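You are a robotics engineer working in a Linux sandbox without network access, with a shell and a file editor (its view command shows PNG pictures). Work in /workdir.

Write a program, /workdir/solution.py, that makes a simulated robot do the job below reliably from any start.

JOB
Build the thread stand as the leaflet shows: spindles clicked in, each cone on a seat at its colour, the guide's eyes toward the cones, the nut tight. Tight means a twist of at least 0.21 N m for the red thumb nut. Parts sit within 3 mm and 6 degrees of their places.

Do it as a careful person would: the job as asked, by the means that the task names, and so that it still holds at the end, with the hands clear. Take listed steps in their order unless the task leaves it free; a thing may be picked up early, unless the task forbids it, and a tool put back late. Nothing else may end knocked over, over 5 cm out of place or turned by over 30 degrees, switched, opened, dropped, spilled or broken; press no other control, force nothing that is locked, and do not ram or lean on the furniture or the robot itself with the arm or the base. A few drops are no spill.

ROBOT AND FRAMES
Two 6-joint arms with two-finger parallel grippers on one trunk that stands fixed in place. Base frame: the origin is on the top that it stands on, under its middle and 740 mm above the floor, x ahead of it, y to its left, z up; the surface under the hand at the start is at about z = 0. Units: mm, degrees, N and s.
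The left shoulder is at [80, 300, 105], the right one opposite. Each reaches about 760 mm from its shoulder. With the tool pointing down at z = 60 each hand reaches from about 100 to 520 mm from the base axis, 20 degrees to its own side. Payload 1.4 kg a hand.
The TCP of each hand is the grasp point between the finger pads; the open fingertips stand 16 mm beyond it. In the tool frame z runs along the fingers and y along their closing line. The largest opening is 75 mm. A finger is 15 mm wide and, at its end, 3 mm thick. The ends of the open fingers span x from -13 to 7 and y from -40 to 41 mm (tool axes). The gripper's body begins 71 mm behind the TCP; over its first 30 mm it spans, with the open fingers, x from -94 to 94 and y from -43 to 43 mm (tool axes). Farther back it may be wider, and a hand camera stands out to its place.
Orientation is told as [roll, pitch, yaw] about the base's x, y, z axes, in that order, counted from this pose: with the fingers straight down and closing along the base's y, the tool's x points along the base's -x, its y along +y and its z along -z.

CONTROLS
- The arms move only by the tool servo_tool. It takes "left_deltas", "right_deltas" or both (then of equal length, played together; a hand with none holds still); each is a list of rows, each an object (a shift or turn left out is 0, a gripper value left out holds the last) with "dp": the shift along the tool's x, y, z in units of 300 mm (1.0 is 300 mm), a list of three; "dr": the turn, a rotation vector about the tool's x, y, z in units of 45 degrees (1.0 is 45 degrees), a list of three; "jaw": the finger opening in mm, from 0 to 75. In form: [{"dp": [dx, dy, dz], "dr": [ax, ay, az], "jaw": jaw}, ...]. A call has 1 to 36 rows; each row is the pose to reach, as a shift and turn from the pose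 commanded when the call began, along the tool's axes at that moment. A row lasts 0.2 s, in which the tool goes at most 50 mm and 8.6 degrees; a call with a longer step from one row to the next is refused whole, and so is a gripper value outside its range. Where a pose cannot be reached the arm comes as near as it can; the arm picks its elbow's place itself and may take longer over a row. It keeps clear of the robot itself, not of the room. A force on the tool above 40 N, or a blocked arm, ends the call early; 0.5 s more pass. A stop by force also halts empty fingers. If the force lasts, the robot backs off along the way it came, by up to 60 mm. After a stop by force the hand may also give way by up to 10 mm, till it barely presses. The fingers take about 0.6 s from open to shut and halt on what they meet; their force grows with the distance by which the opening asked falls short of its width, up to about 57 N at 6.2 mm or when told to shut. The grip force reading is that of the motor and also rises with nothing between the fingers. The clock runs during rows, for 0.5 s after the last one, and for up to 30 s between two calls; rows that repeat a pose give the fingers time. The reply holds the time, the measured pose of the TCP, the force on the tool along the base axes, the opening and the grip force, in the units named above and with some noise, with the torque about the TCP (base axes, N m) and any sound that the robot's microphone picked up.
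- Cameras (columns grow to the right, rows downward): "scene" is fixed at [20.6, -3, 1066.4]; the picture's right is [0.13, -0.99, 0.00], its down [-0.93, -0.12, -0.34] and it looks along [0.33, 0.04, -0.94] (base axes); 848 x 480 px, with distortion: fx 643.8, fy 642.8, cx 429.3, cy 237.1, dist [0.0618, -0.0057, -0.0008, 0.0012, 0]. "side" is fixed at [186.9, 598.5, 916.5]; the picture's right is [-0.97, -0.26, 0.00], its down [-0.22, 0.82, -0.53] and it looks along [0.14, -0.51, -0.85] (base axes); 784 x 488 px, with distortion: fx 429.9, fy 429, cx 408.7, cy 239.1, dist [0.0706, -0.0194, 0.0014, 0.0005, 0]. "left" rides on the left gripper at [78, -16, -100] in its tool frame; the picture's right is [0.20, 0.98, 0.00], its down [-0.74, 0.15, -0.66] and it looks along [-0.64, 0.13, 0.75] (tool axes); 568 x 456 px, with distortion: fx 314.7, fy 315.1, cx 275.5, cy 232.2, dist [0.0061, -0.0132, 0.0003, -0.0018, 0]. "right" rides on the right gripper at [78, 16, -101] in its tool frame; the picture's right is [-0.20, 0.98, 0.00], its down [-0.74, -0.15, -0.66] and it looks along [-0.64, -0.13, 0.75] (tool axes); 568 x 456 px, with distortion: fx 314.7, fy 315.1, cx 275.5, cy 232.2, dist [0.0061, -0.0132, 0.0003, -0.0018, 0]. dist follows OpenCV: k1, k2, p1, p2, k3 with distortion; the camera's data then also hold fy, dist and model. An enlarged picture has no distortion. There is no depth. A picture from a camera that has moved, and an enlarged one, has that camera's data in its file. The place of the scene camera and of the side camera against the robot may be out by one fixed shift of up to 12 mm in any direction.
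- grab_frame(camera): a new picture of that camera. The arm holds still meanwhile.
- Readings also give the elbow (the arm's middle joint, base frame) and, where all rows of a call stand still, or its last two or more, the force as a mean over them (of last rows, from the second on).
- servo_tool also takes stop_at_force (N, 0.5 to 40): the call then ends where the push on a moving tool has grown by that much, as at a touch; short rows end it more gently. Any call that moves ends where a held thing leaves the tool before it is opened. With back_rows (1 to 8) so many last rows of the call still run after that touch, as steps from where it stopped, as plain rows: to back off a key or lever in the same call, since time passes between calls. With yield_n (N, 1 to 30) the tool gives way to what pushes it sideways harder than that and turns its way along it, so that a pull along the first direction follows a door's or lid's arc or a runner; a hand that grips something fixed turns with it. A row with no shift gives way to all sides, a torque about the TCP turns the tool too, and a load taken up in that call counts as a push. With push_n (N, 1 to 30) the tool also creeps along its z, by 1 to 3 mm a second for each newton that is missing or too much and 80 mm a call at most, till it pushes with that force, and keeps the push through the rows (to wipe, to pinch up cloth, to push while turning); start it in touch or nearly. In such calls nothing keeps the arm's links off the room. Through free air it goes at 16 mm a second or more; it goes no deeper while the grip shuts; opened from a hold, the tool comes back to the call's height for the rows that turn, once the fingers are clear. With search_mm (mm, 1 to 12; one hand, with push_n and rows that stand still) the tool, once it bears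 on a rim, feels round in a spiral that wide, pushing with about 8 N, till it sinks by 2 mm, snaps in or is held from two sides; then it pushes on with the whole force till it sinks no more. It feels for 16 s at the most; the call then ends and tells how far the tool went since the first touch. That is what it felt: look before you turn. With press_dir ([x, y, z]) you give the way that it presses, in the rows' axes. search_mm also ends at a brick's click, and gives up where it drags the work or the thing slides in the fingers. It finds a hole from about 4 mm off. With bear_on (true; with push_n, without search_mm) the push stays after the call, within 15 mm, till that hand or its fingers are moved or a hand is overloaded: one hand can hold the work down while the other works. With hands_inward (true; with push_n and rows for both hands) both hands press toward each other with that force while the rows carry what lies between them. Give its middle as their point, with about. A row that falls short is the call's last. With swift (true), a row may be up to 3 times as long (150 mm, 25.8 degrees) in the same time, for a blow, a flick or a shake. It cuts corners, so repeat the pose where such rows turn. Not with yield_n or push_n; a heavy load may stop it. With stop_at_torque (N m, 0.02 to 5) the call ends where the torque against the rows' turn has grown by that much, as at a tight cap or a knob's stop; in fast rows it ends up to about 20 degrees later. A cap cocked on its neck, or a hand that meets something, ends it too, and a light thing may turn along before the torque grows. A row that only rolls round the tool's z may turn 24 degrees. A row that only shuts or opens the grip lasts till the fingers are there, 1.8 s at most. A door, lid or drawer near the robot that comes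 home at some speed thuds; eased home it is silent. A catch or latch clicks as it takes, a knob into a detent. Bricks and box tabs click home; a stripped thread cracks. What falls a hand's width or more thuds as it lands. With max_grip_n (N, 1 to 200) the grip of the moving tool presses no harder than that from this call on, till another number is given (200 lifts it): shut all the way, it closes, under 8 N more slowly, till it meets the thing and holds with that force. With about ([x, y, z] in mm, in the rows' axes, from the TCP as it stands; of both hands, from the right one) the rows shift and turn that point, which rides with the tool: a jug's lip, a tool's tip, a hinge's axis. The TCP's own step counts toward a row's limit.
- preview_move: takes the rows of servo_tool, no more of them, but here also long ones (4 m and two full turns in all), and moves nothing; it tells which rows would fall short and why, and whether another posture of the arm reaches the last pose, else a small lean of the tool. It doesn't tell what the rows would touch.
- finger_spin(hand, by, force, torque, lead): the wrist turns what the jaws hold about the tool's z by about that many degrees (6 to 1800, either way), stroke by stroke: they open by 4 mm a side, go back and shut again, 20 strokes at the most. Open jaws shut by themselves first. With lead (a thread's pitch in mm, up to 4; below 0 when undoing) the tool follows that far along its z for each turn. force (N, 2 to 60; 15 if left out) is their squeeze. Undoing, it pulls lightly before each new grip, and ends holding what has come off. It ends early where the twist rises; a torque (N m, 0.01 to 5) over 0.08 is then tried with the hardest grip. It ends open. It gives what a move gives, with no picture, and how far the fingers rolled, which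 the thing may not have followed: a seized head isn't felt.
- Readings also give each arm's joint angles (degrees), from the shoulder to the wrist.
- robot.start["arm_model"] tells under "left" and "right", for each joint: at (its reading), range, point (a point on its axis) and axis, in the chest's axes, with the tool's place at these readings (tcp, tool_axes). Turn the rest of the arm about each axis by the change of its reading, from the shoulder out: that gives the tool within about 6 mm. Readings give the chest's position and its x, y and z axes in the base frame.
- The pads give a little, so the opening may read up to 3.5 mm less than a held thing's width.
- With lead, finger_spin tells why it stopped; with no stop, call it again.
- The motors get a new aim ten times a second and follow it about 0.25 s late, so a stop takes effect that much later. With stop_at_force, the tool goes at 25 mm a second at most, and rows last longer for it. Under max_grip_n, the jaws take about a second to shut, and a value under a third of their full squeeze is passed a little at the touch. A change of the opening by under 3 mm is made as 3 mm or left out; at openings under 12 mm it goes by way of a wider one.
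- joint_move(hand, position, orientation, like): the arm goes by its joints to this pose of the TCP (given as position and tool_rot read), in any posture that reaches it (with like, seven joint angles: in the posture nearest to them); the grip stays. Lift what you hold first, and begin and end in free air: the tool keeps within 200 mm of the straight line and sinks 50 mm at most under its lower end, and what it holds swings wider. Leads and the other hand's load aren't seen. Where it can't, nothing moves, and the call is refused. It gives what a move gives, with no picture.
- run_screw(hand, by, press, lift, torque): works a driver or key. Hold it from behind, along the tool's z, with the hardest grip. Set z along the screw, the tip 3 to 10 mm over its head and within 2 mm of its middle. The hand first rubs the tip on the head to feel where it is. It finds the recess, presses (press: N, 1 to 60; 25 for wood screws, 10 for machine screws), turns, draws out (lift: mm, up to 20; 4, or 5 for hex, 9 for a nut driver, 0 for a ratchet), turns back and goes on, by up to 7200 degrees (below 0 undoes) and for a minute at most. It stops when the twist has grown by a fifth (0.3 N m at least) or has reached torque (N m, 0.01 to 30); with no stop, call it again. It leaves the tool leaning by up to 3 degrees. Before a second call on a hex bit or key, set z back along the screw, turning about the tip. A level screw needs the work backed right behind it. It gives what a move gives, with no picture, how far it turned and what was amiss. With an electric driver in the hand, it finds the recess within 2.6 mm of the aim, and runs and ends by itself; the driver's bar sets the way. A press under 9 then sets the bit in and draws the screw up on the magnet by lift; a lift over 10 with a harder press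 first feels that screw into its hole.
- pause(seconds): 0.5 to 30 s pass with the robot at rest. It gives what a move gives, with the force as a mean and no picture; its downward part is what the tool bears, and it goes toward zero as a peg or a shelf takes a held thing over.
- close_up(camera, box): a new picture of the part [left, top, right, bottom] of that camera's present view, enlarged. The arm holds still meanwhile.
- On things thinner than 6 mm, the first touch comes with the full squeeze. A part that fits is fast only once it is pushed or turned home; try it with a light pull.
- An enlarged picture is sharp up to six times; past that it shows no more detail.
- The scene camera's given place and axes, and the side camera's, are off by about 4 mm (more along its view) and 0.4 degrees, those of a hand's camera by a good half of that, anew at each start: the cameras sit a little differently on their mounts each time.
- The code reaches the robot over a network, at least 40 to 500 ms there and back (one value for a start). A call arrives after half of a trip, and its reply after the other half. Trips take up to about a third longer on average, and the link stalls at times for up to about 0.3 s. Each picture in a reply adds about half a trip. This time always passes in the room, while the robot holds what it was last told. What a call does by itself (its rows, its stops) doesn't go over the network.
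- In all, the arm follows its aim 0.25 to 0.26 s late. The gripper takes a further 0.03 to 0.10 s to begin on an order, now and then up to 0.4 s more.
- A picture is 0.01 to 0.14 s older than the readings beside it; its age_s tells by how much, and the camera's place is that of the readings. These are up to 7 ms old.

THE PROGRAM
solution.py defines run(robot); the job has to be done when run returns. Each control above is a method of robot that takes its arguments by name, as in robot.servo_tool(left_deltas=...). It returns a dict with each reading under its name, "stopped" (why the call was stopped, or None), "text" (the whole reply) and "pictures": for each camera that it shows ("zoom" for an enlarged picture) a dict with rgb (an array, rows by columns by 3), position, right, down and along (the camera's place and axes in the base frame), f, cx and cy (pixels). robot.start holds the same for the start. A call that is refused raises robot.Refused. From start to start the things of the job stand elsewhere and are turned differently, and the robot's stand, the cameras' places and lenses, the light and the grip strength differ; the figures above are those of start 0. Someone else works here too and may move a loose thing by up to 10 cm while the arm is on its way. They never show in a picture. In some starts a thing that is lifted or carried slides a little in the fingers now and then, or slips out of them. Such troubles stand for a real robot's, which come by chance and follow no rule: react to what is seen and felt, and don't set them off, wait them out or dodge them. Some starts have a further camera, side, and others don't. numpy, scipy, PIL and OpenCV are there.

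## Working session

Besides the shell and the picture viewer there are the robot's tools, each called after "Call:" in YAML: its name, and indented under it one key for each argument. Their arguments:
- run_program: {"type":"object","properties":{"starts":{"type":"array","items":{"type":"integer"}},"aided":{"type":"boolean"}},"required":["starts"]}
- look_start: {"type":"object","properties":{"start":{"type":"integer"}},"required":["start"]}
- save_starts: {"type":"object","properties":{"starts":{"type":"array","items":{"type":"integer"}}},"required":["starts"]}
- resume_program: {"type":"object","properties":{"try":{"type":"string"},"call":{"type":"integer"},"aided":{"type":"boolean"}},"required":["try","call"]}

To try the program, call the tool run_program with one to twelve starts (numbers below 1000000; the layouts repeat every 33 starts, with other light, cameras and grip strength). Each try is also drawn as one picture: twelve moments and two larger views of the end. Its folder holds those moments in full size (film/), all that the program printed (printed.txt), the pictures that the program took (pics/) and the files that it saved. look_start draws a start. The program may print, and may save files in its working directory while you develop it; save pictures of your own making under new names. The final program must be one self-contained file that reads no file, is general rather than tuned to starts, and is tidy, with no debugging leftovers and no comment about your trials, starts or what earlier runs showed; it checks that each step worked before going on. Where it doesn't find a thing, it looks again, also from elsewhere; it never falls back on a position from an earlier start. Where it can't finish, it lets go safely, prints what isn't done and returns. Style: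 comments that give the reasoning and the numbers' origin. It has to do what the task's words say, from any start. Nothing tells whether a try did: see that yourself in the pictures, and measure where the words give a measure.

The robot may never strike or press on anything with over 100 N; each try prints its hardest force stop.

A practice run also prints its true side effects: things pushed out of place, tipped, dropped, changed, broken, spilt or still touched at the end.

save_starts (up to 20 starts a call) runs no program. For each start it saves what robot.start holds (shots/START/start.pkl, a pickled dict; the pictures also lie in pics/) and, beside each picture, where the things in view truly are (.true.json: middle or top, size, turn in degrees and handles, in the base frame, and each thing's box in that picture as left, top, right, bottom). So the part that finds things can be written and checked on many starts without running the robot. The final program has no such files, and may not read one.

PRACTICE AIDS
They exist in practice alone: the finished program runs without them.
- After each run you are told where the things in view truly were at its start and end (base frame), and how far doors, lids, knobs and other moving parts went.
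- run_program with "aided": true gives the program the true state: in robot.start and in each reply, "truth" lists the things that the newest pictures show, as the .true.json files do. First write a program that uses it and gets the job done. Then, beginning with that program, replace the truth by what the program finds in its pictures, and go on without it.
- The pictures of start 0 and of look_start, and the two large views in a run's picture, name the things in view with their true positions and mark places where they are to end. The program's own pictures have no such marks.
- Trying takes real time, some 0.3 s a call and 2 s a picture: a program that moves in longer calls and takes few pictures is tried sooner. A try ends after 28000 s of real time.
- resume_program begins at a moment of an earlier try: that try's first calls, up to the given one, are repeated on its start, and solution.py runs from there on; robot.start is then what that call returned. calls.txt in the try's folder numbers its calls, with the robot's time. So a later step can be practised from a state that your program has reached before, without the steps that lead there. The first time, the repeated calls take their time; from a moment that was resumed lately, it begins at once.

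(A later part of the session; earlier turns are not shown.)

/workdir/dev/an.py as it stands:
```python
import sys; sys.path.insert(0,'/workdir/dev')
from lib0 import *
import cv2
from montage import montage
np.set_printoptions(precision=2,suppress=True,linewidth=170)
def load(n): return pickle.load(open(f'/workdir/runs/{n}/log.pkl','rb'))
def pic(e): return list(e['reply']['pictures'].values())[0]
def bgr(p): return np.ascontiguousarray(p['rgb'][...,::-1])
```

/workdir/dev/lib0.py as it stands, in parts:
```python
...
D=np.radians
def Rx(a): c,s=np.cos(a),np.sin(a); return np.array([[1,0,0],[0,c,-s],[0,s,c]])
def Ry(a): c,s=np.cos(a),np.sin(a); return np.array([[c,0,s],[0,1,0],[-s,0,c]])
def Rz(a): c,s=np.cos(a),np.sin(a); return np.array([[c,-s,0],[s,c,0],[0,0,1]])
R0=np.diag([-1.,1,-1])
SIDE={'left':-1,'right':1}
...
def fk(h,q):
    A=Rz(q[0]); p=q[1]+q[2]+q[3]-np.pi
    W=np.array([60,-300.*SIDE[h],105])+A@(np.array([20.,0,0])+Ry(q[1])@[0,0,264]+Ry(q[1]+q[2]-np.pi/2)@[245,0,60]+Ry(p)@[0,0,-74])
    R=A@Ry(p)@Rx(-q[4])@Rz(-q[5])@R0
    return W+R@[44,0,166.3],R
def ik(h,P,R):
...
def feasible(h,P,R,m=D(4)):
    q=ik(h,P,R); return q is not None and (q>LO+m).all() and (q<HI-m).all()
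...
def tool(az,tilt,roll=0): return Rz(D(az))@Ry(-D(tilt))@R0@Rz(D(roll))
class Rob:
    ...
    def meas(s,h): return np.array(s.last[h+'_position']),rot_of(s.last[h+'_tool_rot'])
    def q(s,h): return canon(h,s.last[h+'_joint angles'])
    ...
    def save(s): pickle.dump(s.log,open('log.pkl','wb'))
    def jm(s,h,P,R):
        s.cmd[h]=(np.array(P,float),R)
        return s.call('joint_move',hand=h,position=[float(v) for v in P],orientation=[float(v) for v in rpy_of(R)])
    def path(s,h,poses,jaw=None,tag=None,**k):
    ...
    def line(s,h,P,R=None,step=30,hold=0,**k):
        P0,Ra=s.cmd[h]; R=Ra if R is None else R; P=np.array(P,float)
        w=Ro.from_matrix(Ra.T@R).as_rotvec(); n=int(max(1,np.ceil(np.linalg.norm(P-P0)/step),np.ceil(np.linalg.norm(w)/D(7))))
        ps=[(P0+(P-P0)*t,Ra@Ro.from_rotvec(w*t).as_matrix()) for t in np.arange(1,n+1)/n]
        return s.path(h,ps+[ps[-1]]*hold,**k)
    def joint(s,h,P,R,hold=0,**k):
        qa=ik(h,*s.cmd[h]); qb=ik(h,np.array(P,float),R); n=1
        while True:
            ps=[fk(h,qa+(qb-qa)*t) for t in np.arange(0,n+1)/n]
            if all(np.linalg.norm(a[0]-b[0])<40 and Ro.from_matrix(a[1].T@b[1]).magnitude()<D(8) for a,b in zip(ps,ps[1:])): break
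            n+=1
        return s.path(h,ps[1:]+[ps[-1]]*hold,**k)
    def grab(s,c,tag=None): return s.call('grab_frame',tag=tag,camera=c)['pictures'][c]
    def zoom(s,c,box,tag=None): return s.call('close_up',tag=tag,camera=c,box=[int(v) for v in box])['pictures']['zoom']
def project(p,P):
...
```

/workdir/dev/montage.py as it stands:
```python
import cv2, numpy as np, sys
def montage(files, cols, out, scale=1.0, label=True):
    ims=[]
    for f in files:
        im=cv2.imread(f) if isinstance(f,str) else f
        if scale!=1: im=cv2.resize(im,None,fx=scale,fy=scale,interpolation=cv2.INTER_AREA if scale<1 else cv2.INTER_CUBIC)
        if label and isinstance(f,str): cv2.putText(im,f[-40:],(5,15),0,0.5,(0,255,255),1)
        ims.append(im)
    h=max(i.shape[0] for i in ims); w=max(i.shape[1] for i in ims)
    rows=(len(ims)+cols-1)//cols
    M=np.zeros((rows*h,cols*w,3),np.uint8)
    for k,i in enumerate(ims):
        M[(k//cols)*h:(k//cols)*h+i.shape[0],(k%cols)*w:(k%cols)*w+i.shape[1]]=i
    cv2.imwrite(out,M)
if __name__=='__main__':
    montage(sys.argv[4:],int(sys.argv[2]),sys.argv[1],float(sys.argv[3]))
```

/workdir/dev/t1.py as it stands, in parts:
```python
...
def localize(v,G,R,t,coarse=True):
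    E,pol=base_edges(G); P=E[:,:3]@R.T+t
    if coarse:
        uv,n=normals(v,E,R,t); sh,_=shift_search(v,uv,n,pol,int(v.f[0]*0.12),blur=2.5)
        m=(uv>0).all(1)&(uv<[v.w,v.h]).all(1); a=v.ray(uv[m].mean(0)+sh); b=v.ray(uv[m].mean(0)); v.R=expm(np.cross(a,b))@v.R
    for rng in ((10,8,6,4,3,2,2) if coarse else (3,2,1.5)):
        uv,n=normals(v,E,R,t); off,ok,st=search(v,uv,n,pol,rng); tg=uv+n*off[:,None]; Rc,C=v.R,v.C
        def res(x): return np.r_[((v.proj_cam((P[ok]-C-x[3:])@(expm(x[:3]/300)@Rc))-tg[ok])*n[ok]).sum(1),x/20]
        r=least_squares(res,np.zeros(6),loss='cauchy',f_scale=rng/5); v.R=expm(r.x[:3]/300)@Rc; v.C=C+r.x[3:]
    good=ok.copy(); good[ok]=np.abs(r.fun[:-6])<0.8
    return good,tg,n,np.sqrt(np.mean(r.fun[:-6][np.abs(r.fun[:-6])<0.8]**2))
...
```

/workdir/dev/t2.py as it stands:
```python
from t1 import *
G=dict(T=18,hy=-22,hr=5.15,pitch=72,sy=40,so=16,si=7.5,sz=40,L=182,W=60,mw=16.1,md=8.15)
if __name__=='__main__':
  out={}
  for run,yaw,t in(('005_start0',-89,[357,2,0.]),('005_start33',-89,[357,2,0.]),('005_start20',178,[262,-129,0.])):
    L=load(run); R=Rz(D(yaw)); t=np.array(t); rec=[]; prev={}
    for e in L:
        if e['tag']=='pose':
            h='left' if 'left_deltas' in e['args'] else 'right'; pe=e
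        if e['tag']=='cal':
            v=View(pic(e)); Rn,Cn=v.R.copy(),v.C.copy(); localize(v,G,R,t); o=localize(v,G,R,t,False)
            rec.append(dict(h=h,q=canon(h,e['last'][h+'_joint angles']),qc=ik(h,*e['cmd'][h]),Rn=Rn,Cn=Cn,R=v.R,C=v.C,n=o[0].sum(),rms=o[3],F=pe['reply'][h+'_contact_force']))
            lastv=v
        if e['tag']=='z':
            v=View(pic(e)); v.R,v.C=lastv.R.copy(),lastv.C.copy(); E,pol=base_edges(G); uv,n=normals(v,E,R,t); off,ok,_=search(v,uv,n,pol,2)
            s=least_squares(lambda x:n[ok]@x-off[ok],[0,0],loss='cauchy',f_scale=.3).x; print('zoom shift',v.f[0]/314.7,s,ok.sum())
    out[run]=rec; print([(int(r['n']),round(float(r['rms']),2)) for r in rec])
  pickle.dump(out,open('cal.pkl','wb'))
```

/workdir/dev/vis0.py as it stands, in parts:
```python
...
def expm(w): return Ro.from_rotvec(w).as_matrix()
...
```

```bash
cd /workdir/dev; sed -i 's/^OFF=0.0/OFF=-0.5/' vis0.py
python3 - <<'E'
s=open('t1.py').read()
s=s.replace("*n[ok]).sum(1),x/20]","*n[ok]).sum(1)+x[6]*pol[ok],x[:6]/20]").replace("(P[ok]-C-x[3:])","(P[ok]-C-x[3:6])").replace("least_squares(res,np.zeros(6),loss='cauchy',f_scale=rng/5); v.R=expm(r.x[:3]/300)@Rc; v.C=C+r.x[3:]","least_squares(res,np.zeros(7),loss='cauchy',f_scale=rng/5); v.R=expm(r.x[:3]/300)@Rc; v.C=C+r.x[3:6]; v.bias=r.x[6]")
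open('t1.py','w').write(s)
s=open('t2.py').read()
s=s.replace("n=o[0].sum(),","n=o[0].sum(),b=v.bias,").replace("print([(int(r['n']),round(float(r['rms']),2)) for r in rec])","print(np.array([r['rms'] for r in rec]).reshape(2,-1).mean(1),np.array([r['b'] for r in rec]).reshape(2,-1).mean(1))").replace("print('zoom shift',v.f[0]/314.7,s,ok.sum())","print(s,end=' ')")
open('t2.py','w').write(s)
E
python3 t2.py
cat > t3.py <<'E'
from an import *
from vis0 import *
out=pickle.load(open('cal.pkl','rb'))
def chain(h,q):
    A=Rz(q[0]); p=q[1]+q[2]+q[3]-np.pi; o=np.array([60,-300.*SIDE[h],105])
    s=o+A@[20,0,0]; e=s+A@Ry(q[1])@[0,0,264]; w=e+A@Ry(q[1]+q[2]-np.pi/2)@[245,0,60]; W=w+A@Ry(p)@[0,0,-74]
    R=A@Ry(p)@Rx(-q[4])@Rz(-q[5])@R0
    return [o,s,e,w,W,W],[A[:,2],A[:,1],A[:,1],A[:,1],-(A@Ry(p))[:,0],R[:,2]],W+R@[44,0,166.3],R
def grav(h,q):
    pts,ax,P,R=chain(h,q)
    ms=[(1.47,1,(pts[1]+pts[2])/2),(0.98,2,(pts[2]+pts[3])/2),(0.47,3,(pts[3]+pts[4])/2),(0.4,4,pts[4]),(0.7,5,pts[4]+R@[10,0,75])]
    return np.array([sum(m*9.81e-3*np.cross(c-pts[j],[0,0,-1])@ax[j] for m,k,c in ms if k>=j) for j in range(6)])
def run(model,verbose=True):
  for name,rec in out.items():
    for r in rec:
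        P,R=fk(r['h'],r['q']); r['g']=grav(r['h'],r['q']); r['lag']=np.degrees(r['qc']-r['q'])
    for h in SIDE:
        rs=[r for r in rec if r['h']==h]
        cR=Ro.from_matrix([fk(h,r['q'])[1].T@r['Rn'] for r in rs]).mean().as_matrix(); cp=np.mean([fk(h,r['q'])[1].T@(r['Cn']-fk(h,r['q'])[0]) for r in rs],0)
        def res(x):
            o=[]
            for r in rs:
                dq=x[:6]+sum(x[15+6*i:21+6*i]*f(r) for i,f in enumerate(model))
                P,R=fk(h,r['q']+D(dq)); Rw=Rz(D(x[14])); C=P+R@(cp+x[6:9]); Rc=R@cR@expm(D(x[9:12]))
                c0=np.array([330,0,0]); C=Rw@(C-c0)+c0+[x[12],x[13],0]; Rc=Rw@Rc
                w=Ro.from_matrix(Rc@r['R'].T).as_rotvec(); look=r['R'][:,2]*280
                o.append(np.r_[C-r['C']+np.cross(w,look),np.degrees(w)*3])
            return np.r_[np.concatenate(o),x[:6]/10,x[6:9]/6,x[9:12]/1,x[12:15]/1,x[15:]/20]
        s=least_squares(res,np.zeros(15+6*len(model))); e=s.fun[:6*len(rs)].reshape(-1,6)
        print(name[4:],h,'rms mm',e[:,:3].std(0),'deg',e[:,3:].std(0)/3, ('off %s cam %s w %s'%(s.x[:6],s.x[6:12],s.x[12:15])) if verbose else '')
        if verbose and model: print('      ',*s.x[15:].reshape(-1,6))
if __name__=='__main__':
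    run([],False); print('grav'); run([lambda r:r['g']],False); print('grav+lag'); run([lambda r:r['g'],lambda r:np.sign(r['lag'])])
E
python3 t3.py
```

```text
[-0.08  0.03] [-0.15 -0.16] [-0.09 -0.01] [-0.08 -0.06] [-0.06  0.02] [-0.05 -0.17] [0.15 0.15] [0.09 0.08]
[ 0.03 -0.02] [0.07 0.02] [ 0.08 -0.11] [-0.29  0.01] [-0.05 -0.04] [-0.12 -0.2 ] [0.19 0.16] [0.32 0.29]
[-0.1  -0.07] [ 0.42 -0.6 ] [ 0.02 -0.07] [ 0.14 -0.08] [0.22 0.02] [0.11 0.01] [0.15 0.15] [0.14 0.27]
start0 left rms mm [0.72 0.77 0.59] deg [0.1  0.1  0.15] 
start0 right rms mm [0.75 0.8  0.84] deg [0.17 0.12 0.15] 
start33 left rms mm [0.75 0.78 0.51] deg [0.09 0.09 0.13] 
start33 right rms mm [0.69 0.67 0.82] deg [0.18 0.15 0.14] 
start20 left rms mm [1.21 0.68 1.42] deg [0.26 0.14 0.18] 
start20 right rms mm [0.54 0.76 0.9 ] deg [0.2  0.22 0.15] 
grav
start0 left rms mm [0.65 0.72 0.5 ] deg [0.09 0.08 0.14] 
start0 right rms mm [0.78 0.78 0.45] deg [0.12 0.13 0.13] 
start33 left rms mm [0.69 0.71 0.35] deg [0.1  0.09 0.12] 
start33 right rms mm [0.75 0.63 0.44] deg [0.14 0.16 0.13] 
start20 left rms mm [1.27 0.66 1.17] deg [0.23 0.2  0.2 ] 
start20 right rms mm [0.38 0.66 0.68] deg [0.17 0.16 0.14] 
grav+lag
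start0 left rms mm [0.41 0.48 0.39] deg [0.09 0.07 0.1 ] off [-0.13 -0.85  0.42 -0.08 -0.36 -0.5 ] cam [ 0.4  -2.28 -0.33  0.1  -0.04  0.13] w [-0.17  0.22 -0.14]
       [ 0.    0.06 -0.28  0.62  0.51  1.98] [-0.12 -0.05 -1.67 -0.33 -0.01  0.01]
start0 right rms mm [0.53 0.47 0.45] deg [0.12 0.12 0.1 ] off [ 1.1  -1.06  0.5  -2.16  0.66  0.5 ] cam [-0.83  0.78 -2.23 -0.36 -0.21 -0.25] w [-1.18 -0.93 -1.49]
       [0.   0.1  0.05 0.31 0.76 1.4 ] [-0.13 -0.05 -0.02  0.   -0.03 -0.06]
start33 left rms mm [0.54 0.53 0.33] deg [0.09 0.08 0.08] off [-0.17 -0.68  0.26 -0.07 -0.34 -0.28] cam [-1.05 -0.4   0.33 -0.29  0.23  0.24] w [-0.48  0.56 -0.12]
       [-0.    0.05 -0.18  0.54  0.44  2.75] [-0.1  -0.   -1.04 -0.27 -0.06  0.02]
start33 right rms mm [0.56 0.36 0.41] deg [0.14 0.15 0.1 ] off [ 1.08 -1.16  0.79 -2.27  0.62  0.55] cam [ 0.62  1.91 -1.16 -0.19  0.1  -0.05] w [-1.03 -0.76 -1.55]
       [-0.    0.1   0.04  0.27  0.65  0.77] [-0.1  -0.06 -0.03  0.01 -0.02 -0.06]
start20 left rms mm [1.14 0.59 1.04] deg [0.22 0.21 0.2 ] off [-2.2  -0.87  2.9  -2.95 -2.57 -0.08] cam [ 4.98 -3.38 -6.19 -0.2   0.06  0.27] w [-1.91  1.67  1.62]
       [ 0.    0.04 -0.28  0.07  1.12 -3.11] [-0.05  0.15  0.1   0.01  0.07 -0.07]
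start20 right rms mm [0.35 0.64 0.68] deg [0.17 0.15 0.13] off [ 0.08 -0.58 -0.5  -0.03  1.47  0.22] cam [ 0.66 -0.13  1.23 -0.04 -0.1  -0.07] w [ 0.17  0.21 -0.12]
       [-0.    0.16  0.11  0.33 -0.15  1.84] [ 0.31 -0.   -0.01 -0.02  0.03 -0.09]
```

```bash
cd /workdir/dev; cat > t4.py <<'E'
from t3 import *
for name,rec in out.items():
    for h in SIDE:
        rs=[r for r in rec if r['h']==h]; q=np.degrees([r['q'] for r in rs]); qc=np.degrees([r['qc'] for r in rs]); lag=(qc-q)[1:]; dq=np.diff(q,axis=0); g=np.array([grav(h,r['q']) for r in rs])[1:]
        print(name,h)
        for j in range(6):
            m=np.abs(dq[:,j])>3; s=np.sign(dq[m,j]); 
            A=np.c_[s*0+1,s]; x=np.linalg.lstsq(A,lag[m,j],rcond=None)[0]
            B=np.c_[s*0+1,s,g[m,j],s*np.abs(g[m,j])]; y=np.linalg.lstsq(B,lag[m,j],rcond=None)[0]
            C=np.c_[B,dq[m,j]/30]; z=np.linalg.lstsq(C,lag[m,j],rcond=None)[0]
            print('  j',j,x,'rms %.2f'%(A@x-lag[m,j]).std(),'|',y,'%.2f'%(B@y-lag[m,j]).std(),'|',z,'%.2f'%(C@z-lag[m,j]).std(),'g',g[:,j].min().round(1),g[:,j].max().round(1))
E
python3 t4.py
```

```text
005_start0 left
  j 0 [0.26 0.19] rms 0.16 | [0.26 0.19 0.   0.  ] 0.16 | [ 0.26  0.26  0.    0.   -0.11] 0.15 g 0.0 0.0
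  j 1 [0.49 0.56] rms 0.26 | [0.27 0.13 0.03 0.07] 0.22 | [ 0.24  0.15  0.03  0.07 -0.03] 0.22 g 1.4 9.9
  j 2 [-1.28  0.76] rms 0.29 | [-6.56  1.02  0.96 -0.07] 0.21 | [-6.62  1.09  0.97 -0.08 -0.02] 0.21 g 5.2 6.0
  j 3 [0.94 0.53] rms 0.20 | [ 1.07  0.5  -0.25  0.01] 0.19 | [ 0.96  0.42 -0.05 -0.02  0.25] 0.19 g 0.2 0.9
  j 4 [0.33 0.43] rms 0.15 | [ 0.34  0.51  0.48 -0.42] 0.13 | [ 0.34  0.5   0.56 -0.37  0.02] 0.13 g -0.2 0.3
  j 5 [0.2  0.43] rms 0.19 | [ 0.24  0.37 -9.77 -0.46] 0.13 | [ 0.24  0.34 -9.68  0.27  0.02] 0.12 g -0.0 0.0
005_start0 right
  j 0 [0.04 0.31] rms 0.10 | [0.04 0.31 0.   0.  ] 0.10 | [0.03 0.22 0.   0.   0.13] 0.09 g 0.0 0.0
  j 1 [0.08 0.6 ] rms 0.13 | [ 0.13  0.4  -0.02  0.05] 0.10 | [ 0.16  0.38 -0.03  0.05  0.06] 0.10 g 1.3 9.0
  j 2 [-0.23  0.71] rms 0.23 | [-1.02 -1.2   0.14  0.34] 0.22 | [ 0.54 -1.68 -0.14  0.4   0.26] 0.20 g 5.1 5.9
  j 3 [0.11 0.54] rms 0.20 | [ 0.5   0.21 -0.61  0.48] 0.17 | [ 0.61  0.3  -0.8   0.41 -0.12] 0.17 g 0.3 0.8
  j 4 [0.02 0.49] rms 0.15 | [ 0.02  0.39 -0.17  0.9 ] 0.13 | [0.   0.32 0.04 0.24 0.2 ] 0.12 g -0.2 0.2
  j 5 [-0.03  0.36] rms 0.14 | [-0.05  0.43 -1.72 -7.01] 0.13 | [-0.06  0.35  0.02 -7.19  0.07] 0.11 g -0.0 0.0
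005_start33 left
  j 0 [0.22 0.21] rms 0.14 | [0.22 0.21 0.   0.  ] 0.14 | [ 0.22  0.35  0.    0.   -0.2 ] 0.10 g 0.0 0.0
  j 1 [0.49 0.55] rms 0.25 | [0.24 0.09 0.03 0.07] 0.19 | [ 0.13  0.16  0.05  0.07 -0.14] 0.19 g 1.4 9.8
  j 2 [-1.19  0.62] rms 0.32 | [-7.16  0.7   1.08 -0.04] 0.23 | [-7.02  0.52  1.06 -0.01  0.05] 0.23 g 5.2 6.0
  j 3 [0.85 0.44] rms 0.22 | [ 1.21  0.28 -0.67  0.22] 0.20 | [ 1.24  0.3  -0.73  0.23 -0.07] 0.20 g 0.2 0.9
  j 4 [0.29 0.42] rms 0.15 | [ 0.28  0.43 -0.39 -0.53] 0.14 | [ 0.28  0.5  -0.81 -0.82 -0.1 ] 0.14 g -0.2 0.3
  j 5 [0.15 0.39] rms 0.14 | [ 0.16  0.36 -4.    0.06] 0.13 | [ 0.16  0.39 -4.09 -0.67 -0.02] 0.13 g -0.0 0.0
005_start33 right
  j 0 [0.05 0.26] rms 0.12 | [0.05 0.26 0.   0.  ] 0.12 | [0.05 0.26 0.   0.   0.  ] 0.12 g 0.0 0.0
  j 1 [0.1  0.49] rms 0.16 | [-0.15  0.23  0.04  0.04] 0.13 | [-0.12  0.19  0.03  0.04  0.09] 0.13 g 1.4 8.9
  j 2 [-0.21  0.58] rms 0.18 | [-0.25 -0.23  0.    0.15] 0.18 | [ 0.13 -0.34 -0.06  0.16  0.06] 0.18 g 5.1 5.9
  j 3 [0.13 0.47] rms 0.16 | [-0.08  0.26  0.44  0.44] 0.13 | [ 0.1   0.4   0.13  0.34 -0.19] 0.11 g 0.3 0.8
  j 4 [0.03 0.43] rms 0.13 | [0.03 0.39 0.33 0.58] 0.13 | [0.02 0.34 0.5  0.03 0.17] 0.12 g -0.2 0.2
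  j 5 [0.02 0.36] rms 0.14 | [ 0.02  0.39  0.04 -2.31] 0.13 | [ 0.01  0.32  1.56 -2.48  0.06] 0.12 g -0.0 0.0
005_start20 left
  j 0 [-0.03  0.19] rms 0.12 | [-0.03  0.19  0.    0.  ] 0.12 | [-0.03  0.27  0.    0.   -0.14] 0.10 g 0.0 0.0
  j 1 [-0.03  0.61] rms 0.22 | [-0.38  0.4   0.05  0.02] 0.19 | [-0.16  0.22  0.02  0.03  0.28] 0.18 g 2.5 10.0
  j 2 [-0.05  0.55] rms 0.35 | [-1.42 -3.24  0.23  0.68] 0.30 | [-0.76 -3.04  0.11  0.62  0.2 ] 0.29 g 5.0 6.1
  j 3 [0.01 0.35] rms 0.24 | [ 0.02 -0.07  0.07  0.74] 0.20 | [ 0.06 -0.04  0.02  0.77 -0.1 ] 0.20 g 0.2 1.0
  j 4 [-0.01  0.47] rms 0.17 | [ 0.01  0.4  -1.05 -0.22] 0.16 | [ 0.01  0.34 -1.05 -0.43  0.11] 0.15 g -0.2 0.2
  j 5 [-0.03  0.3 ] rms 0.16 | [-0.05  0.27 -5.29  0.9 ] 0.14 | [-0.05  0.33 -6.09  0.61 -0.03] 0.13 g -0.0 0.0
005_start20 right
  j 0 [27.82 -3.25] rms 22.24 | [27.82 -3.25  0.    0.  ] 22.24 | [ 26.67 -22.3    0.     0.    26.1 ] 20.07 g 0.0 0.0
  j 1 [ 1.07 -2.63] rms 8.54 | [ 1.46 -7.34 -3.69  5.94] 7.31 | [ 2.   -9.72 -4.28  6.06  4.15] 7.22 g -1.9 3.4
  j 2 [-0.32 -5.83] rms 9.49 | [ -1.76 -86.24   0.27  15.36] 8.54 | [-36.57 -58.69   6.78  11.56 -13.75] 7.61 g 4.6 5.7
  j 3 [-2.13 -0.18] rms 3.51 | [-2.59  0.18  1.4  -1.05] 3.46 | [-1.94  2.96  0.7  -0.77 -5.95] 3.18 g -0.3 0.9
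  j 4 [17.97 -1.82] rms 17.67 | [  1.1   11.22 112.62 -23.86] 12.63 | [  0.16   0.42 118.56 -13.08  17.4 ] 11.11 g -0.1 0.4
  j 5 [-35.31   4.46] rms 27.10 | [   0.95   -7.51 1559.47  251.14] 17.36 | [   0.84   -5.73 1536.26  285.46   -2.18] 17.27 g -0.0 0.0
```

```bash
cd /workdir/dev; python3 - <<'E'
from an import *
std=('clock','left_','right_','chest','left joints','right joints')
for run in('005_start0','005_start20'):
    L=load(run)
    for i,e in enumerate(L[:16]):
        if e['name'] in('servo_tool','joint_move'):
            h=e['args'].get('hand') or ('left' if 'left_deltas' in e['args'] else 'right')
            print(run,i,e['name'],h,e['cmd'][h][0],e['reply'][h+'_position'],np.degrees(ik(h,*e['cmd'][h])).round(0),[l for l in e['reply']['text'].split('\n') if not l.startswith(std)])
E
```

```text
005_start0 0 joint_move left [396.4 295.2 155.3] [394.4, 295.3, 151.6] [-0. 26. 66. 89.  1. -1.] []
005_start0 1 servo_tool left [396.4 295.2 260.3] [395.5, 295.0, 256.7] [-1.  3. 72. 75. -0. -1.] []
005_start0 2 servo_tool left [330.32 489.28 300.  ] [331.8, 489.6, 292.0] [35.  2. 65. 79. -0. -0.] []
005_start0 3 joint_move right [ 302.5 -420.5  149.1] [301.8, -419.6, 146.9] [-23.   9.  90.  82.   0. -23.] []
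005_start0 4 servo_tool right [ 302.5 -420.5  254.1] [301.7, -419.6, 249.0] [-31.  -9.  84.  79. -15. -28.] []
005_start0 5 servo_tool right [ 330.32 -489.28  300.  ] [328.6, -486.6, 297.8] [-35.   2.  65.  79.   0.   0.] []
005_start0 8 servo_tool right [ 298.   -111.37  140.69] [300.0, -113.6, 142.8] [ 38. -22. 127.  33.  -5. -20.] []
005_start0 9 servo_tool right [ 298.   -111.37  140.69] [299.7, -113.5, 142.6] [ 38. -22. 127.  33.  -5. -20.] []
005_start0 11 servo_tool right [296.64 -34.76 196.52] [297.8, -37.9, 196.7] [ 47.  14.  71.  77.  -7. -13.] []
005_start0 13 servo_tool right [ 265.58 -100.19  153.66] [266.5, -99.7, 155.5] [ 48. -19. 118.  46.   9.   4.] []
005_start20 0 joint_move left [394.5 296.  146.3] [392.9, 295.7, 146.3] [-0. 25. 69. 87.  0. -1.] []
005_start20 1 servo_tool left [394.5 296.  251.3] [395.1, 296.3, 248.8] [-1.  1. 76. 73. -0. -1.] []
005_start20 2 servo_tool left [330.32 489.28 300.  ] [329.3, 487.4, 299.7] [35.  2. 65. 79. -0. -0.] []
005_start20 3 joint_move right [ 241.8 -494.6  148.5] [241.0, -494.1, 146.8] [-41.   6.  93.  81.   0. -41.] []
005_start20 4 servo_tool right [ 241.8 -494.6  253.5] [242.8, -497.2, 248.0] [-55.  -6.  81.  87. -24. -51.] []
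005_start20 5 servo_tool right [ 330.32 -489.28  300.  ] [325.5, -488.0, 296.8] [-35.   2.  65.  79.   0.   0.] []
005_start20 8 servo_tool right [ 195.08 -234.16  140.69] [196.0, -237.4, 144.6] [ 17. -59. 138.  61. -16. -32.] ["right hand out of reach, approached as far as the arm can: row 12 (row 12: the arm would meet the robot's body; short by 4.0 mm and 1.0 degrees)"]
005_start20 9 servo_tool right [ 195.08 -234.16  140.69] [195.6, -237.1, 144.2] [ 17. -59. 138.  61. -16. -32.] []
005_start20 11 servo_tool right [ 195.66 -162.56  196.52] [198.5, -165.9, 198.2] [ 43. -21. 104.  79.  -6. -12.] []
005_start20 13 servo_tool right [ 165.64 -222.87  153.66] [166.6, -224.4, 157.3] [ 47. -54. 130.  69.  11.   8.] []
```

```bash
cd /workdir/dev; cat > t5.py <<'E'
from t3 import *
# pooled fit: common sag coefficients
names=list(out); 
def setup():
  S=[]
  for name,rec in out.items():
    for h in SIDE:
        rs=[r for r in rec if r['h']==h]
        for i,r in enumerate(rs): r['g']=grav(h,r['q']); r['dir']=np.sign(r['q']-rs[i-1]['q'])*(i>0)
        cR=Ro.from_matrix([fk(h,r['q'])[1].T@r['Rn'] for r in rs]).mean().as_matrix(); cp=np.mean([fk(h,r['q'])[1].T@(r['Cn']-fk(h,r['q'])[0]) for r in rs],0)
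        S.append((name,h,rs,cR,cp))
  return S
S=setup()
def res(X,show=False):
    o=[]; c=X[:18].reshape(3,6)
    for k,(name,h,rs,cR,cp) in enumerate(S):
        x=X[18+9+12*k:][:12]; w3=X[18+3*(k//2):][:3]; oo=[]
        for r in rs:
            dq=x[:6]+c[0]*r['g']+c[1]*r['dir']+c[2]*np.tanh(r['g']/0.03)*[0,0,0,0,1,1]
            P,R=fk(h,r['q']+D(dq)); Rw=Rz(D(w3[2])); C=P+R@(cp+x[6:9]); Rc=R@cR@expm(D(x[9:12]))
            c0=np.array([330,0,0]); C=Rw@(C-c0)+c0+[w3[0],w3[1],0]; Rc=Rw@Rc
            w=Ro.from_matrix(Rc@r['R'].T).as_rotvec(); look=r['R'][:,2]*280
            oo.append(np.r_[C-r['C']+np.cross(w,look),np.degrees(w)*3])
        oo=np.array(oo); o.append(np.r_[oo.ravel(),x[:6]/10,x[6:9]/6,x[9:12]/1,w3/1])
        if show: print(name,h,oo[:,:3].std(0),oo[:,3:].std(0)/3,'off',x[:6].round(3).tolist(),'cam',x[6:].round(3).tolist(),w3,cp,Ro.from_matrix(cR).as_rotvec().round(5).tolist())
    return np.r_[np.concatenate(o),X[:18]/5]
s=least_squares(res,np.zeros(27+72),loss='soft_l1',f_scale=0.7); res(s.x,True); np.set_printoptions(precision=3); print(s.x[:18].reshape(3,6))
E
time python3 t5.py
```

```text
005_start0 left [0.5  0.4  0.48] [0.08 0.1  0.09] off [0.494, -0.351, -0.121, -0.344, -0.259, -0.635] cam [0.475, -2.789, -0.928, 0.103, 0.064, 0.237] [-4.83 -1.12 -0.98] [  78.17  -15.83 -100.37] [-0.60047, -0.48724, 1.30412]
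005_start0 right [0.56 0.48 0.51] [0.12 0.1  0.12] off [0.723, -0.319, -0.022, -2.008, 0.625, 0.655] cam [-1.259, 1.076, -1.436, -0.342, -0.271, -0.34] [-4.83 -1.12 -0.98] [  78.48   15.66 -100.81] [-0.51575, -0.63316, 1.68889]
005_start33 left [0.59 0.44 0.33] [0.09 0.11 0.08] off [0.448, -0.352, -0.174, -0.354, -0.29, -0.441] cam [-1.426, -0.851, -0.09, -0.233, 0.293, 0.344] [-4.96 -0.77 -0.93] [  77.93  -15.81 -100.17] [-0.60009, -0.48916, 1.30584]
005_start33 right [0.54 0.45 0.46] [0.15 0.14 0.1 ] off [0.631, -0.399, 0.123, -2.101, 0.568, 0.726] cam [0.253, 2.452, -0.255, -0.202, 0.009, -0.15] [-4.96 -0.77 -0.93] [  78.63   15.8  -100.96] [-0.51443, -0.63497, 1.68966]
005_start20 left [0.93 0.48 1.38] [0.24 0.17 0.18] off [-1.463, -0.062, -0.007, -2.79, -2.51, -0.123] cam [4.686, -3.247, -5.319, -0.165, 0.116, 0.29] [-6.96  1.57  0.77] [  78.03  -16.44 -100.24] [-0.59997, -0.48802, 1.30138]
005_start20 right [0.49 0.54 0.67] [0.23 0.18 0.09] off [-0.303, 0.217, -1.309, 0.414, 1.377, 0.427] cam [1.482, -0.101, 5.186, -0.146, -0.145, -0.096] [-6.96  1.57  0.77] [  78.63   16.33 -100.62] [-0.51393, -0.63266, 1.68792]
[[ 0.     0.042  0.059  0.131 -0.191 -0.762]
 [-0.134 -0.018 -0.02  -0.013 -0.042 -0.057]
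 [-0.    -0.     0.    -0.     0.08   0.01 ]]
real	0m28.555s
user	0m30.638s
sys	0m0.044s
```

```bash
cd /workdir/dev
cat > e2lib.py <<'E'
CAL0={'left':(D([-0.13,-0.5,-0.2,-0.1,-0.3,-0.5]),[0.4,-2.3,-0.3]),'right':(D([1.1,-0.6,0.6,-2.0,0.66,0.5]),[-0.8,0.8,-2.2])}
DB=D([.28,.55,.65,.5,.45,.37])
def nominal(h,P,R): return fk(h,ik(h,np.array(P,float),R)-CAL0[h][0])
def truepose(b,h): return fk(h,b.q(h)+CAL0[h][0])
def camera(h,P,R): return P+R@[78.2,16*SIDE[h],-100.5],R@np.array([[-.203*SIDE[h],.979,0],[-.7385,-.153*SIDE[h],-.6568],[-.643,-.1333*SIDE[h],.754]]).T
def lookpose(h,T,az,tilt,dist,up=0.35,roll=0):
    R=tool(az,tilt,roll); C,Rc=camera(h,np.zeros(3),R); d=Rc@[0,-up,1]; d/=np.linalg.norm(d)
    return np.array(T)-d*dist-C,R
def zoom_at(b,h,T,mm,tag):
    C,Rc=camera(h,*truepose(b,h)); x=Rc.T@(np.array(T)-C); u=275.5+314.7*x[0]/x[2]; v=232.2+315*x[1]/x[2]; r=max(38,mm/2*315/x[2])
    return b.zoom(h,[max(0,u-r*1.25),max(0,v-r),min(568,u+r*1.25),min(456,v+r)],tag=tag)
def go(b,h,P,R,**k):
    P,R=nominal(h,P,R); assert feasible(h,P,R,D(1)),(h,P,np.degrees(ik(h,P,R)))
    r=b.joint(h,P,R,**k); note(r); return r
def note(r):
    for l in r['text'].split('\n'):
        if not l.startswith(('clock','left_','right_','chest','left joints','right joints')): print('   |',l)
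def azof(h,P): return np.degrees(np.arctan2(P[1]+300*SIDE[h],P[0]-60))
def parkpose(h):
    a=-SIDE[h]*35; return (np.array([60+330*np.cos(D(a)),-300*SIDE[h]+330*np.sin(D(a)),300]),tool(a,35))
def begin(b):
    for h in SIDE:
        P,R=b.meas(h); az=np.degrees(b.q(h)[0])
        b.jm(h,P+[0,0,8],R); b.line(h,P+[0,0,130],tool(az,30)); b.joint(h,*parkpose(h)); b.jm(h,*parkpose(h))
def fine(b,h,P,R,n=3,verbose=False):
    qd=ik(h,*nominal(h,P,R))
    for it in range(n):
        qc=ik(h,*b.cmd[h]); q=b.q(h); e=qd-q; lag=qc-q
        use=np.where(lag*e>0,np.maximum(np.abs(lag),DB*0.6),DB*0.8)
        qn=np.where(np.abs(e)>D(0.06),qd+np.sign(e)*use,qd+lag*0.5)
        b.path(h,[fk(h,qn)]*2,tag='fine')
        if verbose: print('  fine',np.degrees(e).round(2),np.degrees(lag).round(2),'->',np.degrees(qd-b.q(h)).round(2),(b.meas(h)[0]-fk(h,qd)[0]).round(1))
def dither(b,h,P,R,amps):
    qd=ik(h,*nominal(h,P,R)); b.path(h,[fk(h,qd+DB*a) for a in amps],tag='dither')
    print('  dith',np.degrees(qd-b.q(h)).round(2),(b.meas(h)[0]-fk(h,qd)[0]).round(1))
E
cat > e2.py <<'E'
def run(robot):
    np.set_printoptions(suppress=True,linewidth=160)
    b=Rob(robot); rng=np.random.default_rng(1)
    try:
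        begin(b); h='right'
        for k in range(6):
            P=np.array([rng.uniform(250,400),rng.uniform(-150,0),rng.uniform(130,170)]); R=tool(azof(h,P),25)
            go(b,h,P,R)
            if k<3: fine(b,h,P,R,4,True)
            else: dither(b,h,P,R,[[(-1)**i*(2.4-0.15*i) for i in range(12)]+[0,0],[(-1)**(i//2)*(1.8-0.07*i) for i in range(18)]+[0,0],[(-1)**i*(3-0.1*i) for i in range(24)]+[0,0]][k-3]); fine(b,h,P,R,2,True)
        # parts
        for h,T,az,tilt,dist,zs in(('right',[485,-205,60],20,25,230,[([485,-205,60],120),([485,-205,100],40),([485,-205,28],40)]),
                                 ('right',[485,-415,185],-12,45,190,[([485,-415,190],45)]),
                                 ('right',[485,-415,185],-35,35,190,[([485,-415,190],45)]),
                                 ('right',[435,-250,20],10,25,260,[([435,-250,17],60)]),
                                 ('right',[470,-50,10],30,20,260,[([470,-50,10],90)]),
                                 ('left',[191,31,50],-60,20,200,[([191,31,50],120)]),
                                 ('left',[487,250,20],-10,15,250,[([487,250,20],60),([487,178,20],70)]),
                                 ('left',[487,250,20],-40,10,250,[([487,250,20],60)])):
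            P,R=lookpose(h,T,az,tilt,dist)
            if not feasible(h,P,R,D(3)) or P[2]<110: print('skip',T,P,ik(h,P,R)); continue
            go(b,h,P+[0,0,20],tool(az,tilt+15)); go(b,h,P,R,hold=2); b.grab(h,'part')
            for T2,mm in zs: zoom_at(b,h,T2,mm,'part')
            go(b,h,P+[0,0,20],tool(az,tilt+15)); b.joint(h,*parkpose(h))
        # gripper seen by the other hand
        G=np.array([400,-60,200.])
        go(b,'left',*lookpose('left',G+[0,0,20],-75,50,270))
        for R,jaws in((tool(15,30),(75,20)),(tool(35,40,-60),(75,20,0)),(tool(35,40,-115),(20,))):
            go(b,'right',G,R)
            for j in jaws:
                b.path('right',[b.cmd['right']]*4,jaw=j); zoom_at(b,'left',G-R[:,2]*50,230,'grip'); zoom_at(b,'left',G-R[:,2]*10,80,'grip')
        for j in (75,50,30,15,5,0):
            b.path('right',[b.cmd['right']]*4,jaw=j); b.grab('right','jaw'); b.zoom('right',[130,120,430,360],'jawz'); print(j,b.last['right_gripper_width'],b.last['right_gripper_force'])
    finally: b.save()
E
cat lib0.py e2lib.py e2.py > ../solution.py
```

```text
(no output)
```

Call:
run_program:
  starts: [0]
  aided: true

```text
start 0: the program crashed; ended at 49 s after 33 calls; force stops 0; side effects: none; picture: runs/006_start0/film.png
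truly, at the start (base frame, mm): thread stand base middle [357.0, 2.0, 20.0], turned -89.0 degrees; grey cone seat middle [178.0, -227.0, 17.0], turned 94.0 degrees; teal thread cone middle [331.0, 472.0, 50.0], turned -114.0 degrees; grey cone seat middle [260.0, -235.0, 17.0], turned -137.0 degrees; pink thread cone middle [358.0, 299.0, 50.0], turned -67.0 degrees; grey cone seat middle [232.0, -405.0, 17.0], turned 169.0 degrees; yellow thread cone middle [191.0, 31.0, 50.0], turned 11.0 degrees; grey cone seat middle [435.0, -250.0, 17.0], turned 90.0 degrees; purple thread cone middle [332.0, 385.0, 50.0], turned 79.0 degrees; grey cone seat middle [328.0, -360.0, 17.0], turned 111.0 degrees; black thread cone middle [240.0, 336.0, 50.0], turned -149.0 degrees; square mast middle [485.0, -415.0, 104.0], turned -90.0 degrees; thread guide bar middle [487.0, 250.0, 20.0], turned -90.0 degrees; steel spindle middle [485.0, -205.0, 57.0], turned 90.0 degrees; steel spindle middle [485.0, -247.0, 57.0], turned 90.0 degrees; steel spindle middle [485.0, -289.0, 57.0], turned 90.0 degrees
truly, at the end (base frame, mm): thread stand base middle [357.0, 2.0, 20.0], turned -89.0 degrees; grey cone seat middle [178.0, -227.0, 17.0], turned 94.0 degrees; teal thread cone middle [331.0, 472.0, 50.0], turned -114.0 degrees; grey cone seat middle [260.0, -235.0, 17.0], turned -137.0 degrees; pink thread cone middle [358.0, 299.0, 50.0], turned -67.0 degrees; grey cone seat middle [232.0, -405.0, 17.0], turned 169.0 degrees; yellow thread cone middle [191.0, 31.0, 50.0], turned 11.0 degrees; grey cone seat middle [435.0, -250.0, 17.0], turned 90.0 degrees; purple thread cone middle [332.0, 385.0, 50.0], turned 79.0 degrees; grey cone seat middle [328.0, -360.0, 17.0], turned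 111.0 degrees; black thread cone middle [240.0, 336.0, 50.0], turned -149.0 degrees; square mast middle [485.0, -415.0, 104.0], turned -90.0 degrees; thread guide bar middle [487.0, 250.0, 20.0], turned -90.0 degrees; steel spindle middle [485.0, -205.0, 57.0], turned 90.0 degrees; steel spindle middle [485.0, -247.0, 57.0], turned 90.0 degrees; steel spindle middle [485.0, -289.0, 57.0], turned 90.0 degrees
5  0.06 -0.06 -0.1 ] [-0.7  0.  -1.3]
  fine [-0.07 -0.01 -0.15  0.06 -0.06 -0.1 ] [ 0.27 -0.61  0.24  0.71  0.21  0.12] -> [ 0.13 -0.11 -0.15 -0.04  0.04 -0.1 ] [-0.  -1.  -1.3]
  fine [ 0.13 -0.11 -0.15 -0.04  0.04 -0.1 ] [-0.09 -0.41 -0.67  0.31 -0.32 -0.4 ] -> [ 0.03 -0.11  0.05 -0.04  0.04  0.1 ] [-0.2 -0.1 -0.5]
  fine [ 0.03 -0.11  0.05 -0.04  0.04  0.1 ] [ 0.26 -0.52 -0.62  0.11 -0.12 -0.3 ] -> [-0.07  0.09 -0.05 -0.04  0.04 -0.  ] [-0.3  0.4  0.4]
  dith [-0.03  0.03  0.01  0.05 -0.06 -0.1 ] [0.3 0.5 0.1]
  fine [-0.03  0.03  0.01  0.05 -0.06 -0.1 ] [-0.03  0.03  0.01  0.05 -0.06 -0.1 ] -> [-0.03  0.03  0.01  0.05 -0.06  0.  ] [0.  0.6 0.1]
  fine [-0.03  0.03  0.01  0.05 -0.06  0.  ] [-0.05  0.05  0.02  0.08 -0.33 -0.22] -> [-0.03  0.03  0.01  0.05  0.04  0.  ] [-0.1  0.5  0. ]
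  dith [ 0.05 -0.07 -0.22 -0.01  0.04 -0.  ] [-0.7 -0.5 -1.8]
  fine [ 0.05 -0.07 -0.22 -0.01  0.04 -0.  ] [ 0.05 -0.07 -0.22 -0.01  0.04 -0.  ] -> [-0.15 -0.07 -0.22 -0.01 -0.06 -0.  ] [-1.1 -0.1 -1.5]
  fine [-0.15 -0.07 -0.22 -0.01 -0.06 -0.  ] [-0.13 -0.4  -0.61 -0.02 -0.04 -0.  ] -> [ 0.05  0.03 -0.22 -0.01  0.04 -0.  ] [-0.6 -0.5 -0.9]
Traceback (most recent call last):
  File "solution.py", line 121, in run
    else: dither(b,h,P,R,[[(-1)**i*(2.4-0.15*i) for i in range(12)]+[0,0],[(-1)**(i//2)*(1.8-0.07*i) for i in range(18)]+[0,0],[(-1)**i*(3-0.1*i) for i in range(24)]+[0,0]][k-3]); fine(b,h,P,R,2,True)
          ~~~~~~^^^^^^^^^^^^^^^^^^^^^^^^^^^^^^^^^^^^^^^^^^^^^^^^^^^^^^^^^^^^^^^^^^^^^^^^^^^^^^^^^^^^^^^^^^^^^^^^^^^^^^^^^^^^^^^^^^^^^^^^^^^^^^^^^^^^^^^^^^^^^^^^^^^^^^^^^^^^^^^^^^
  File "solution.py", line 110, in dither
    qd=ik(h,*nominal(h,P,R)); b.path(h,[fk(h,qd+DB*a) for a in amps],tag='dither')
                              ~~~~~~^^^^^^^^^^^^^^^^^^^^^^^^^^^^^^^^^^^^^^^^^^^^^^
  File "solution.py", line 54, in path
    r=s.call('servo_tool',tag=tag,**{h+'_deltas':rows},**k)
  File "solution.py", line 38, in call
    t=time.time(); r=getattr(s.r,name)(**k)
                     ~~~~~~~~~~~~~~~~~^^^^^
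Refused: row 2 steps farther than a row can; nothing moved
```

```bash
cd /workdir/dev; head -16 ../runs/006_start0/printed.txt; python3 - <<'E'
s=open('e2.py').read()
s=s.replace("for k in range(6):","for k in range(8):").replace("if k<3: fine(b,h,P,R,4,True)","if k<0: pass").replace("[[(-1)**i*(2.4-0.15*i) for i in range(12)]+[0,0],[(-1)**(i//2)*(1.8-0.07*i) for i in range(18)]+[0,0],[(-1)**i*(3-0.1*i) for i in range(24)]+[0,0]][k-3]); fine(b,h,P,R,2,True)","[[(-1)**i*(2.4-0.15*i) for i in range(12)]+[0],[(-1)**i*(2.0-0.2*i) for i in range(7)]+[0]][k%2])")
open('e2.py','w').write(s)
E
cat lib0.py e2lib.py e2.py > ../solution.py
```

```text
  fine [ 0.14  0.54  0.52 -0.55  0.24  0.  ] [ 0.14  0.54  0.52 -0.55  0.24  0.  ] -> [-0.06 -0.06  0.12 -0.05  0.14  0.1 ] [-0.4  0.3  0.2]
  fine [-0.06 -0.06  0.12 -0.05  0.14  0.1 ] [ 0.11  0.47  0.64 -0.61  0.41  0.1 ] -> [ 0.04  0.04 -0.48  0.25 -0.06  0.  ] [-0.1 -1.  -1.7]
  fine [ 0.04  0.04 -0.48  0.25 -0.06  0.  ] [ 0.09 -0.4   0.16 -0.06  0.35  0.22] -> [-0.06 -0.06  0.02 -0.25  0.14 -0.1 ] [-1.3 -0.4 -0.2]
  fine [-0.06 -0.06  0.02 -0.25  0.14 -0.1 ] [-0.01 -0.27 -0.5   0.15 -0.22  0.01] -> [ 0.14 -0.06  0.02 -0.05  0.04  0.  ] [ 0.4 -0.6  0. ]
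  fine [-0.17 -0.61  0.29  0.62 -0.36 -0.1 ] [-0.17 -0.61  0.29  0.62 -0.36 -0.1 ] -> [ 0.03 -0.01 -0.01 -0.08  0.14  0.2 ] [-0.4 -0.1  0.1]
  fine [ 0.03 -0.01 -0.01 -0.08  0.14  0.2 ] [-0.14 -0.62  0.38  0.54 -0.22 -0.02] -> [ 0.03 -0.01 -0.01 -0.08  0.04  0.  ] [-0.2 -0.1  0.2]
  fine [ 0.03 -0.01 -0.01 -0.08  0.04  0.  ] [-0.04 -0.32  0.18 -0.48  0.4   0.3 ] -> [-0.07 -0.01 -0.01 -0.08 -0.06  0.  ] [-0.3  0.1  0.2]
  fine [-0.07 -0.01 -0.01 -0.08 -0.06  0.  ] [-0.09 -0.17  0.08 -0.56  0.14  0.15] -> [-0.07 -0.01 -0.01  0.02  0.14  0.  ] [0.1 0.7 0.3]
  fine [ 0.33 -0.61  0.25  0.66  0.14  0.1 ] [ 0.33 -0.61  0.25  0.66  0.14  0.1 ] -> [-0.07 -0.01 -0.15  0.06 -0.06 -0.1 ] [-0.7  0.  -1.3]
  fine [-0.07 -0.01 -0.15  0.06 -0.06 -0.1 ] [ 0.27 -0.61  0.24  0.71  0.21  0.12] -> [ 0.13 -0.11 -0.15 -0.04  0.04 -0.1 ] [-0.  -1.  -1.3]
  fine [ 0.13 -0.11 -0.15 -0.04  0.04 -0.1 ] [-0.09 -0.41 -0.67  0.31 -0.32 -0.4 ] -> [ 0.03 -0.11  0.05 -0.04  0.04  0.1 ] [-0.2 -0.1 -0.5]
  fine [ 0.03 -0.11  0.05 -0.04  0.04  0.1 ] [ 0.26 -0.52 -0.62  0.11 -0.12 -0.3 ] -> [-0.07  0.09 -0.05 -0.04  0.04 -0.  ] [-0.3  0.4  0.4]
  dith [-0.03  0.03  0.01  0.05 -0.06 -0.1 ] [0.3 0.5 0.1]
  fine [-0.03  0.03  0.01  0.05 -0.06 -0.1 ] [-0.03  0.03  0.01  0.05 -0.06 -0.1 ] -> [-0.03  0.03  0.01  0.05 -0.06  0.  ] [0.  0.6 0.1]
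  fine [-0.03  0.03  0.01  0.05 -0.06  0.  ] [-0.05  0.05  0.02  0.08 -0.33 -0.22] -> [-0.03  0.03  0.01  0.05  0.04  0.  ] [-0.1  0.5  0. ]
  dith [ 0.05 -0.07 -0.22 -0.01  0.04 -0.  ] [-0.7 -0.5 -1.8]
```

Call:
run_program:
  starts: [0]
  aided: true

```text
start 0: the program ran to its end; ended at 163 s after 115 calls; force stops 0; side effects: none; picture: runs/007_start0/film.png
truly, at the start (base frame, mm): thread stand base middle [357.0, 2.0, 20.0], turned -89.0 degrees; grey cone seat middle [178.0, -227.0, 17.0], turned 94.0 degrees; teal thread cone middle [331.0, 472.0, 50.0], turned -114.0 degrees; grey cone seat middle [260.0, -235.0, 17.0], turned -137.0 degrees; pink thread cone middle [358.0, 299.0, 50.0], turned -67.0 degrees; grey cone seat middle [232.0, -405.0, 17.0], turned 169.0 degrees; yellow thread cone middle [191.0, 31.0, 50.0], turned 11.0 degrees; grey cone seat middle [435.0, -250.0, 17.0], turned 90.0 degrees; purple thread cone middle [332.0, 385.0, 50.0], turned 79.0 degrees; grey cone seat middle [328.0, -360.0, 17.0], turned 111.0 degrees; black thread cone middle [240.0, 336.0, 50.0], turned -149.0 degrees; square mast middle [485.0, -415.0, 104.0], turned -90.0 degrees; thread guide bar middle [487.0, 250.0, 20.0], turned -90.0 degrees; steel spindle middle [485.0, -205.0, 57.0], turned 90.0 degrees; steel spindle middle [485.0, -247.0, 57.0], turned 90.0 degrees; steel spindle middle [485.0, -289.0, 57.0], turned 90.0 degrees
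truly, at the end (base frame, mm): thread stand base middle [357.0, 2.0, 20.0], turned -89.0 degrees; grey cone seat middle [178.0, -227.0, 17.0], turned 94.0 degrees; teal thread cone middle [331.0, 472.0, 50.0], turned -114.0 degrees; grey cone seat middle [260.0, -235.0, 17.0], turned -137.0 degrees; pink thread cone middle [358.0, 299.0, 50.0], turned -67.0 degrees; grey cone seat middle [232.0, -405.0, 17.0], turned 169.0 degrees; yellow thread cone middle [191.0, 31.0, 50.0], turned 11.0 degrees; grey cone seat middle [435.0, -250.0, 17.0], turned 90.0 degrees; purple thread cone middle [332.0, 385.0, 50.0], turned 79.0 degrees; grey cone seat middle [328.0, -360.0, 17.0], turned 111.0 degrees; black thread cone middle [240.0, 336.0, 50.0], turned -149.0 degrees; square mast middle [485.0, -415.0, 104.0], turned -90.0 degrees; thread guide bar middle [487.0, 250.0, 20.0], turned -90.0 degrees; steel spindle middle [485.0, -205.0, 57.0], turned 90.0 degrees; steel spindle middle [485.0, -247.0, 57.0], turned 90.0 degrees; steel spindle middle [485.0, -289.0, 57.0], turned 90.0 degrees
  dith [-0.06 -0.06 -0.08 -0.15 -0.16 -0.1 ] [-0.4 -0.6 -0.6]
  dith [-0.17 -0.31 -0.21 -0.08 -0.06  0.1 ] [-1.2  0.3 -2.7]
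  dith [-0.07 -0.01 -0.25 -0.04 -0.06  0.1 ] [-1.  -0.2 -1. ]
  dith [ 0.07  0.03 -0.19  0.15  0.04  0.1 ] [ 0.2 -0.1 -0.9]
  dith [-0.15  0.03 -0.12  0.09 -0.06 -0.  ] [-0.9  0.5 -0.5]
  dith [-0.   -0.11 -0.25 -0.03 -0.06  0.1 ] [-0.6 -0.8 -1.8]
  dith [-0.05 -0.02 -0.2  -0.18 -0.06 -0.1 ] [-1.5 -0.6 -1.2]
  dith [ 0.03 -0.07 -0.15 -0.18 -0.06  0.1 ] [-0.8 -1.3 -1. ]
75 74.9 0.1
50 50.0 0.1
30 30.1 0.0
15 15.0 0.1
5 5.9 0.1
0 0.0 43.9
```

```bash
cd /workdir/dev; python3 - <<'E'
from an import *
L=load('007_start0')
ims=[]
for i,e in enumerate(L):
    if e['tag']=='part' and e['name']=='close_up':
        im=bgr(pic(e)); cv2.putText(im,str(i),(5,20),0,.7,(0,0,255),2); ims.append(im)
montage(ims,4,'m1.png',0.85)
ims=[]
for i,e in enumerate(L):
    if e['tag']=='grip':
        im=bgr(pic(e)); im=(255*(im/255.)**0.6).astype(np.uint8); cv2.putText(im,str(i),(5,20),0,.7,(0,0,255),2); ims.append(im)
montage(ims,4,'m2.png',0.85)
E
```

```text
(no output)
```

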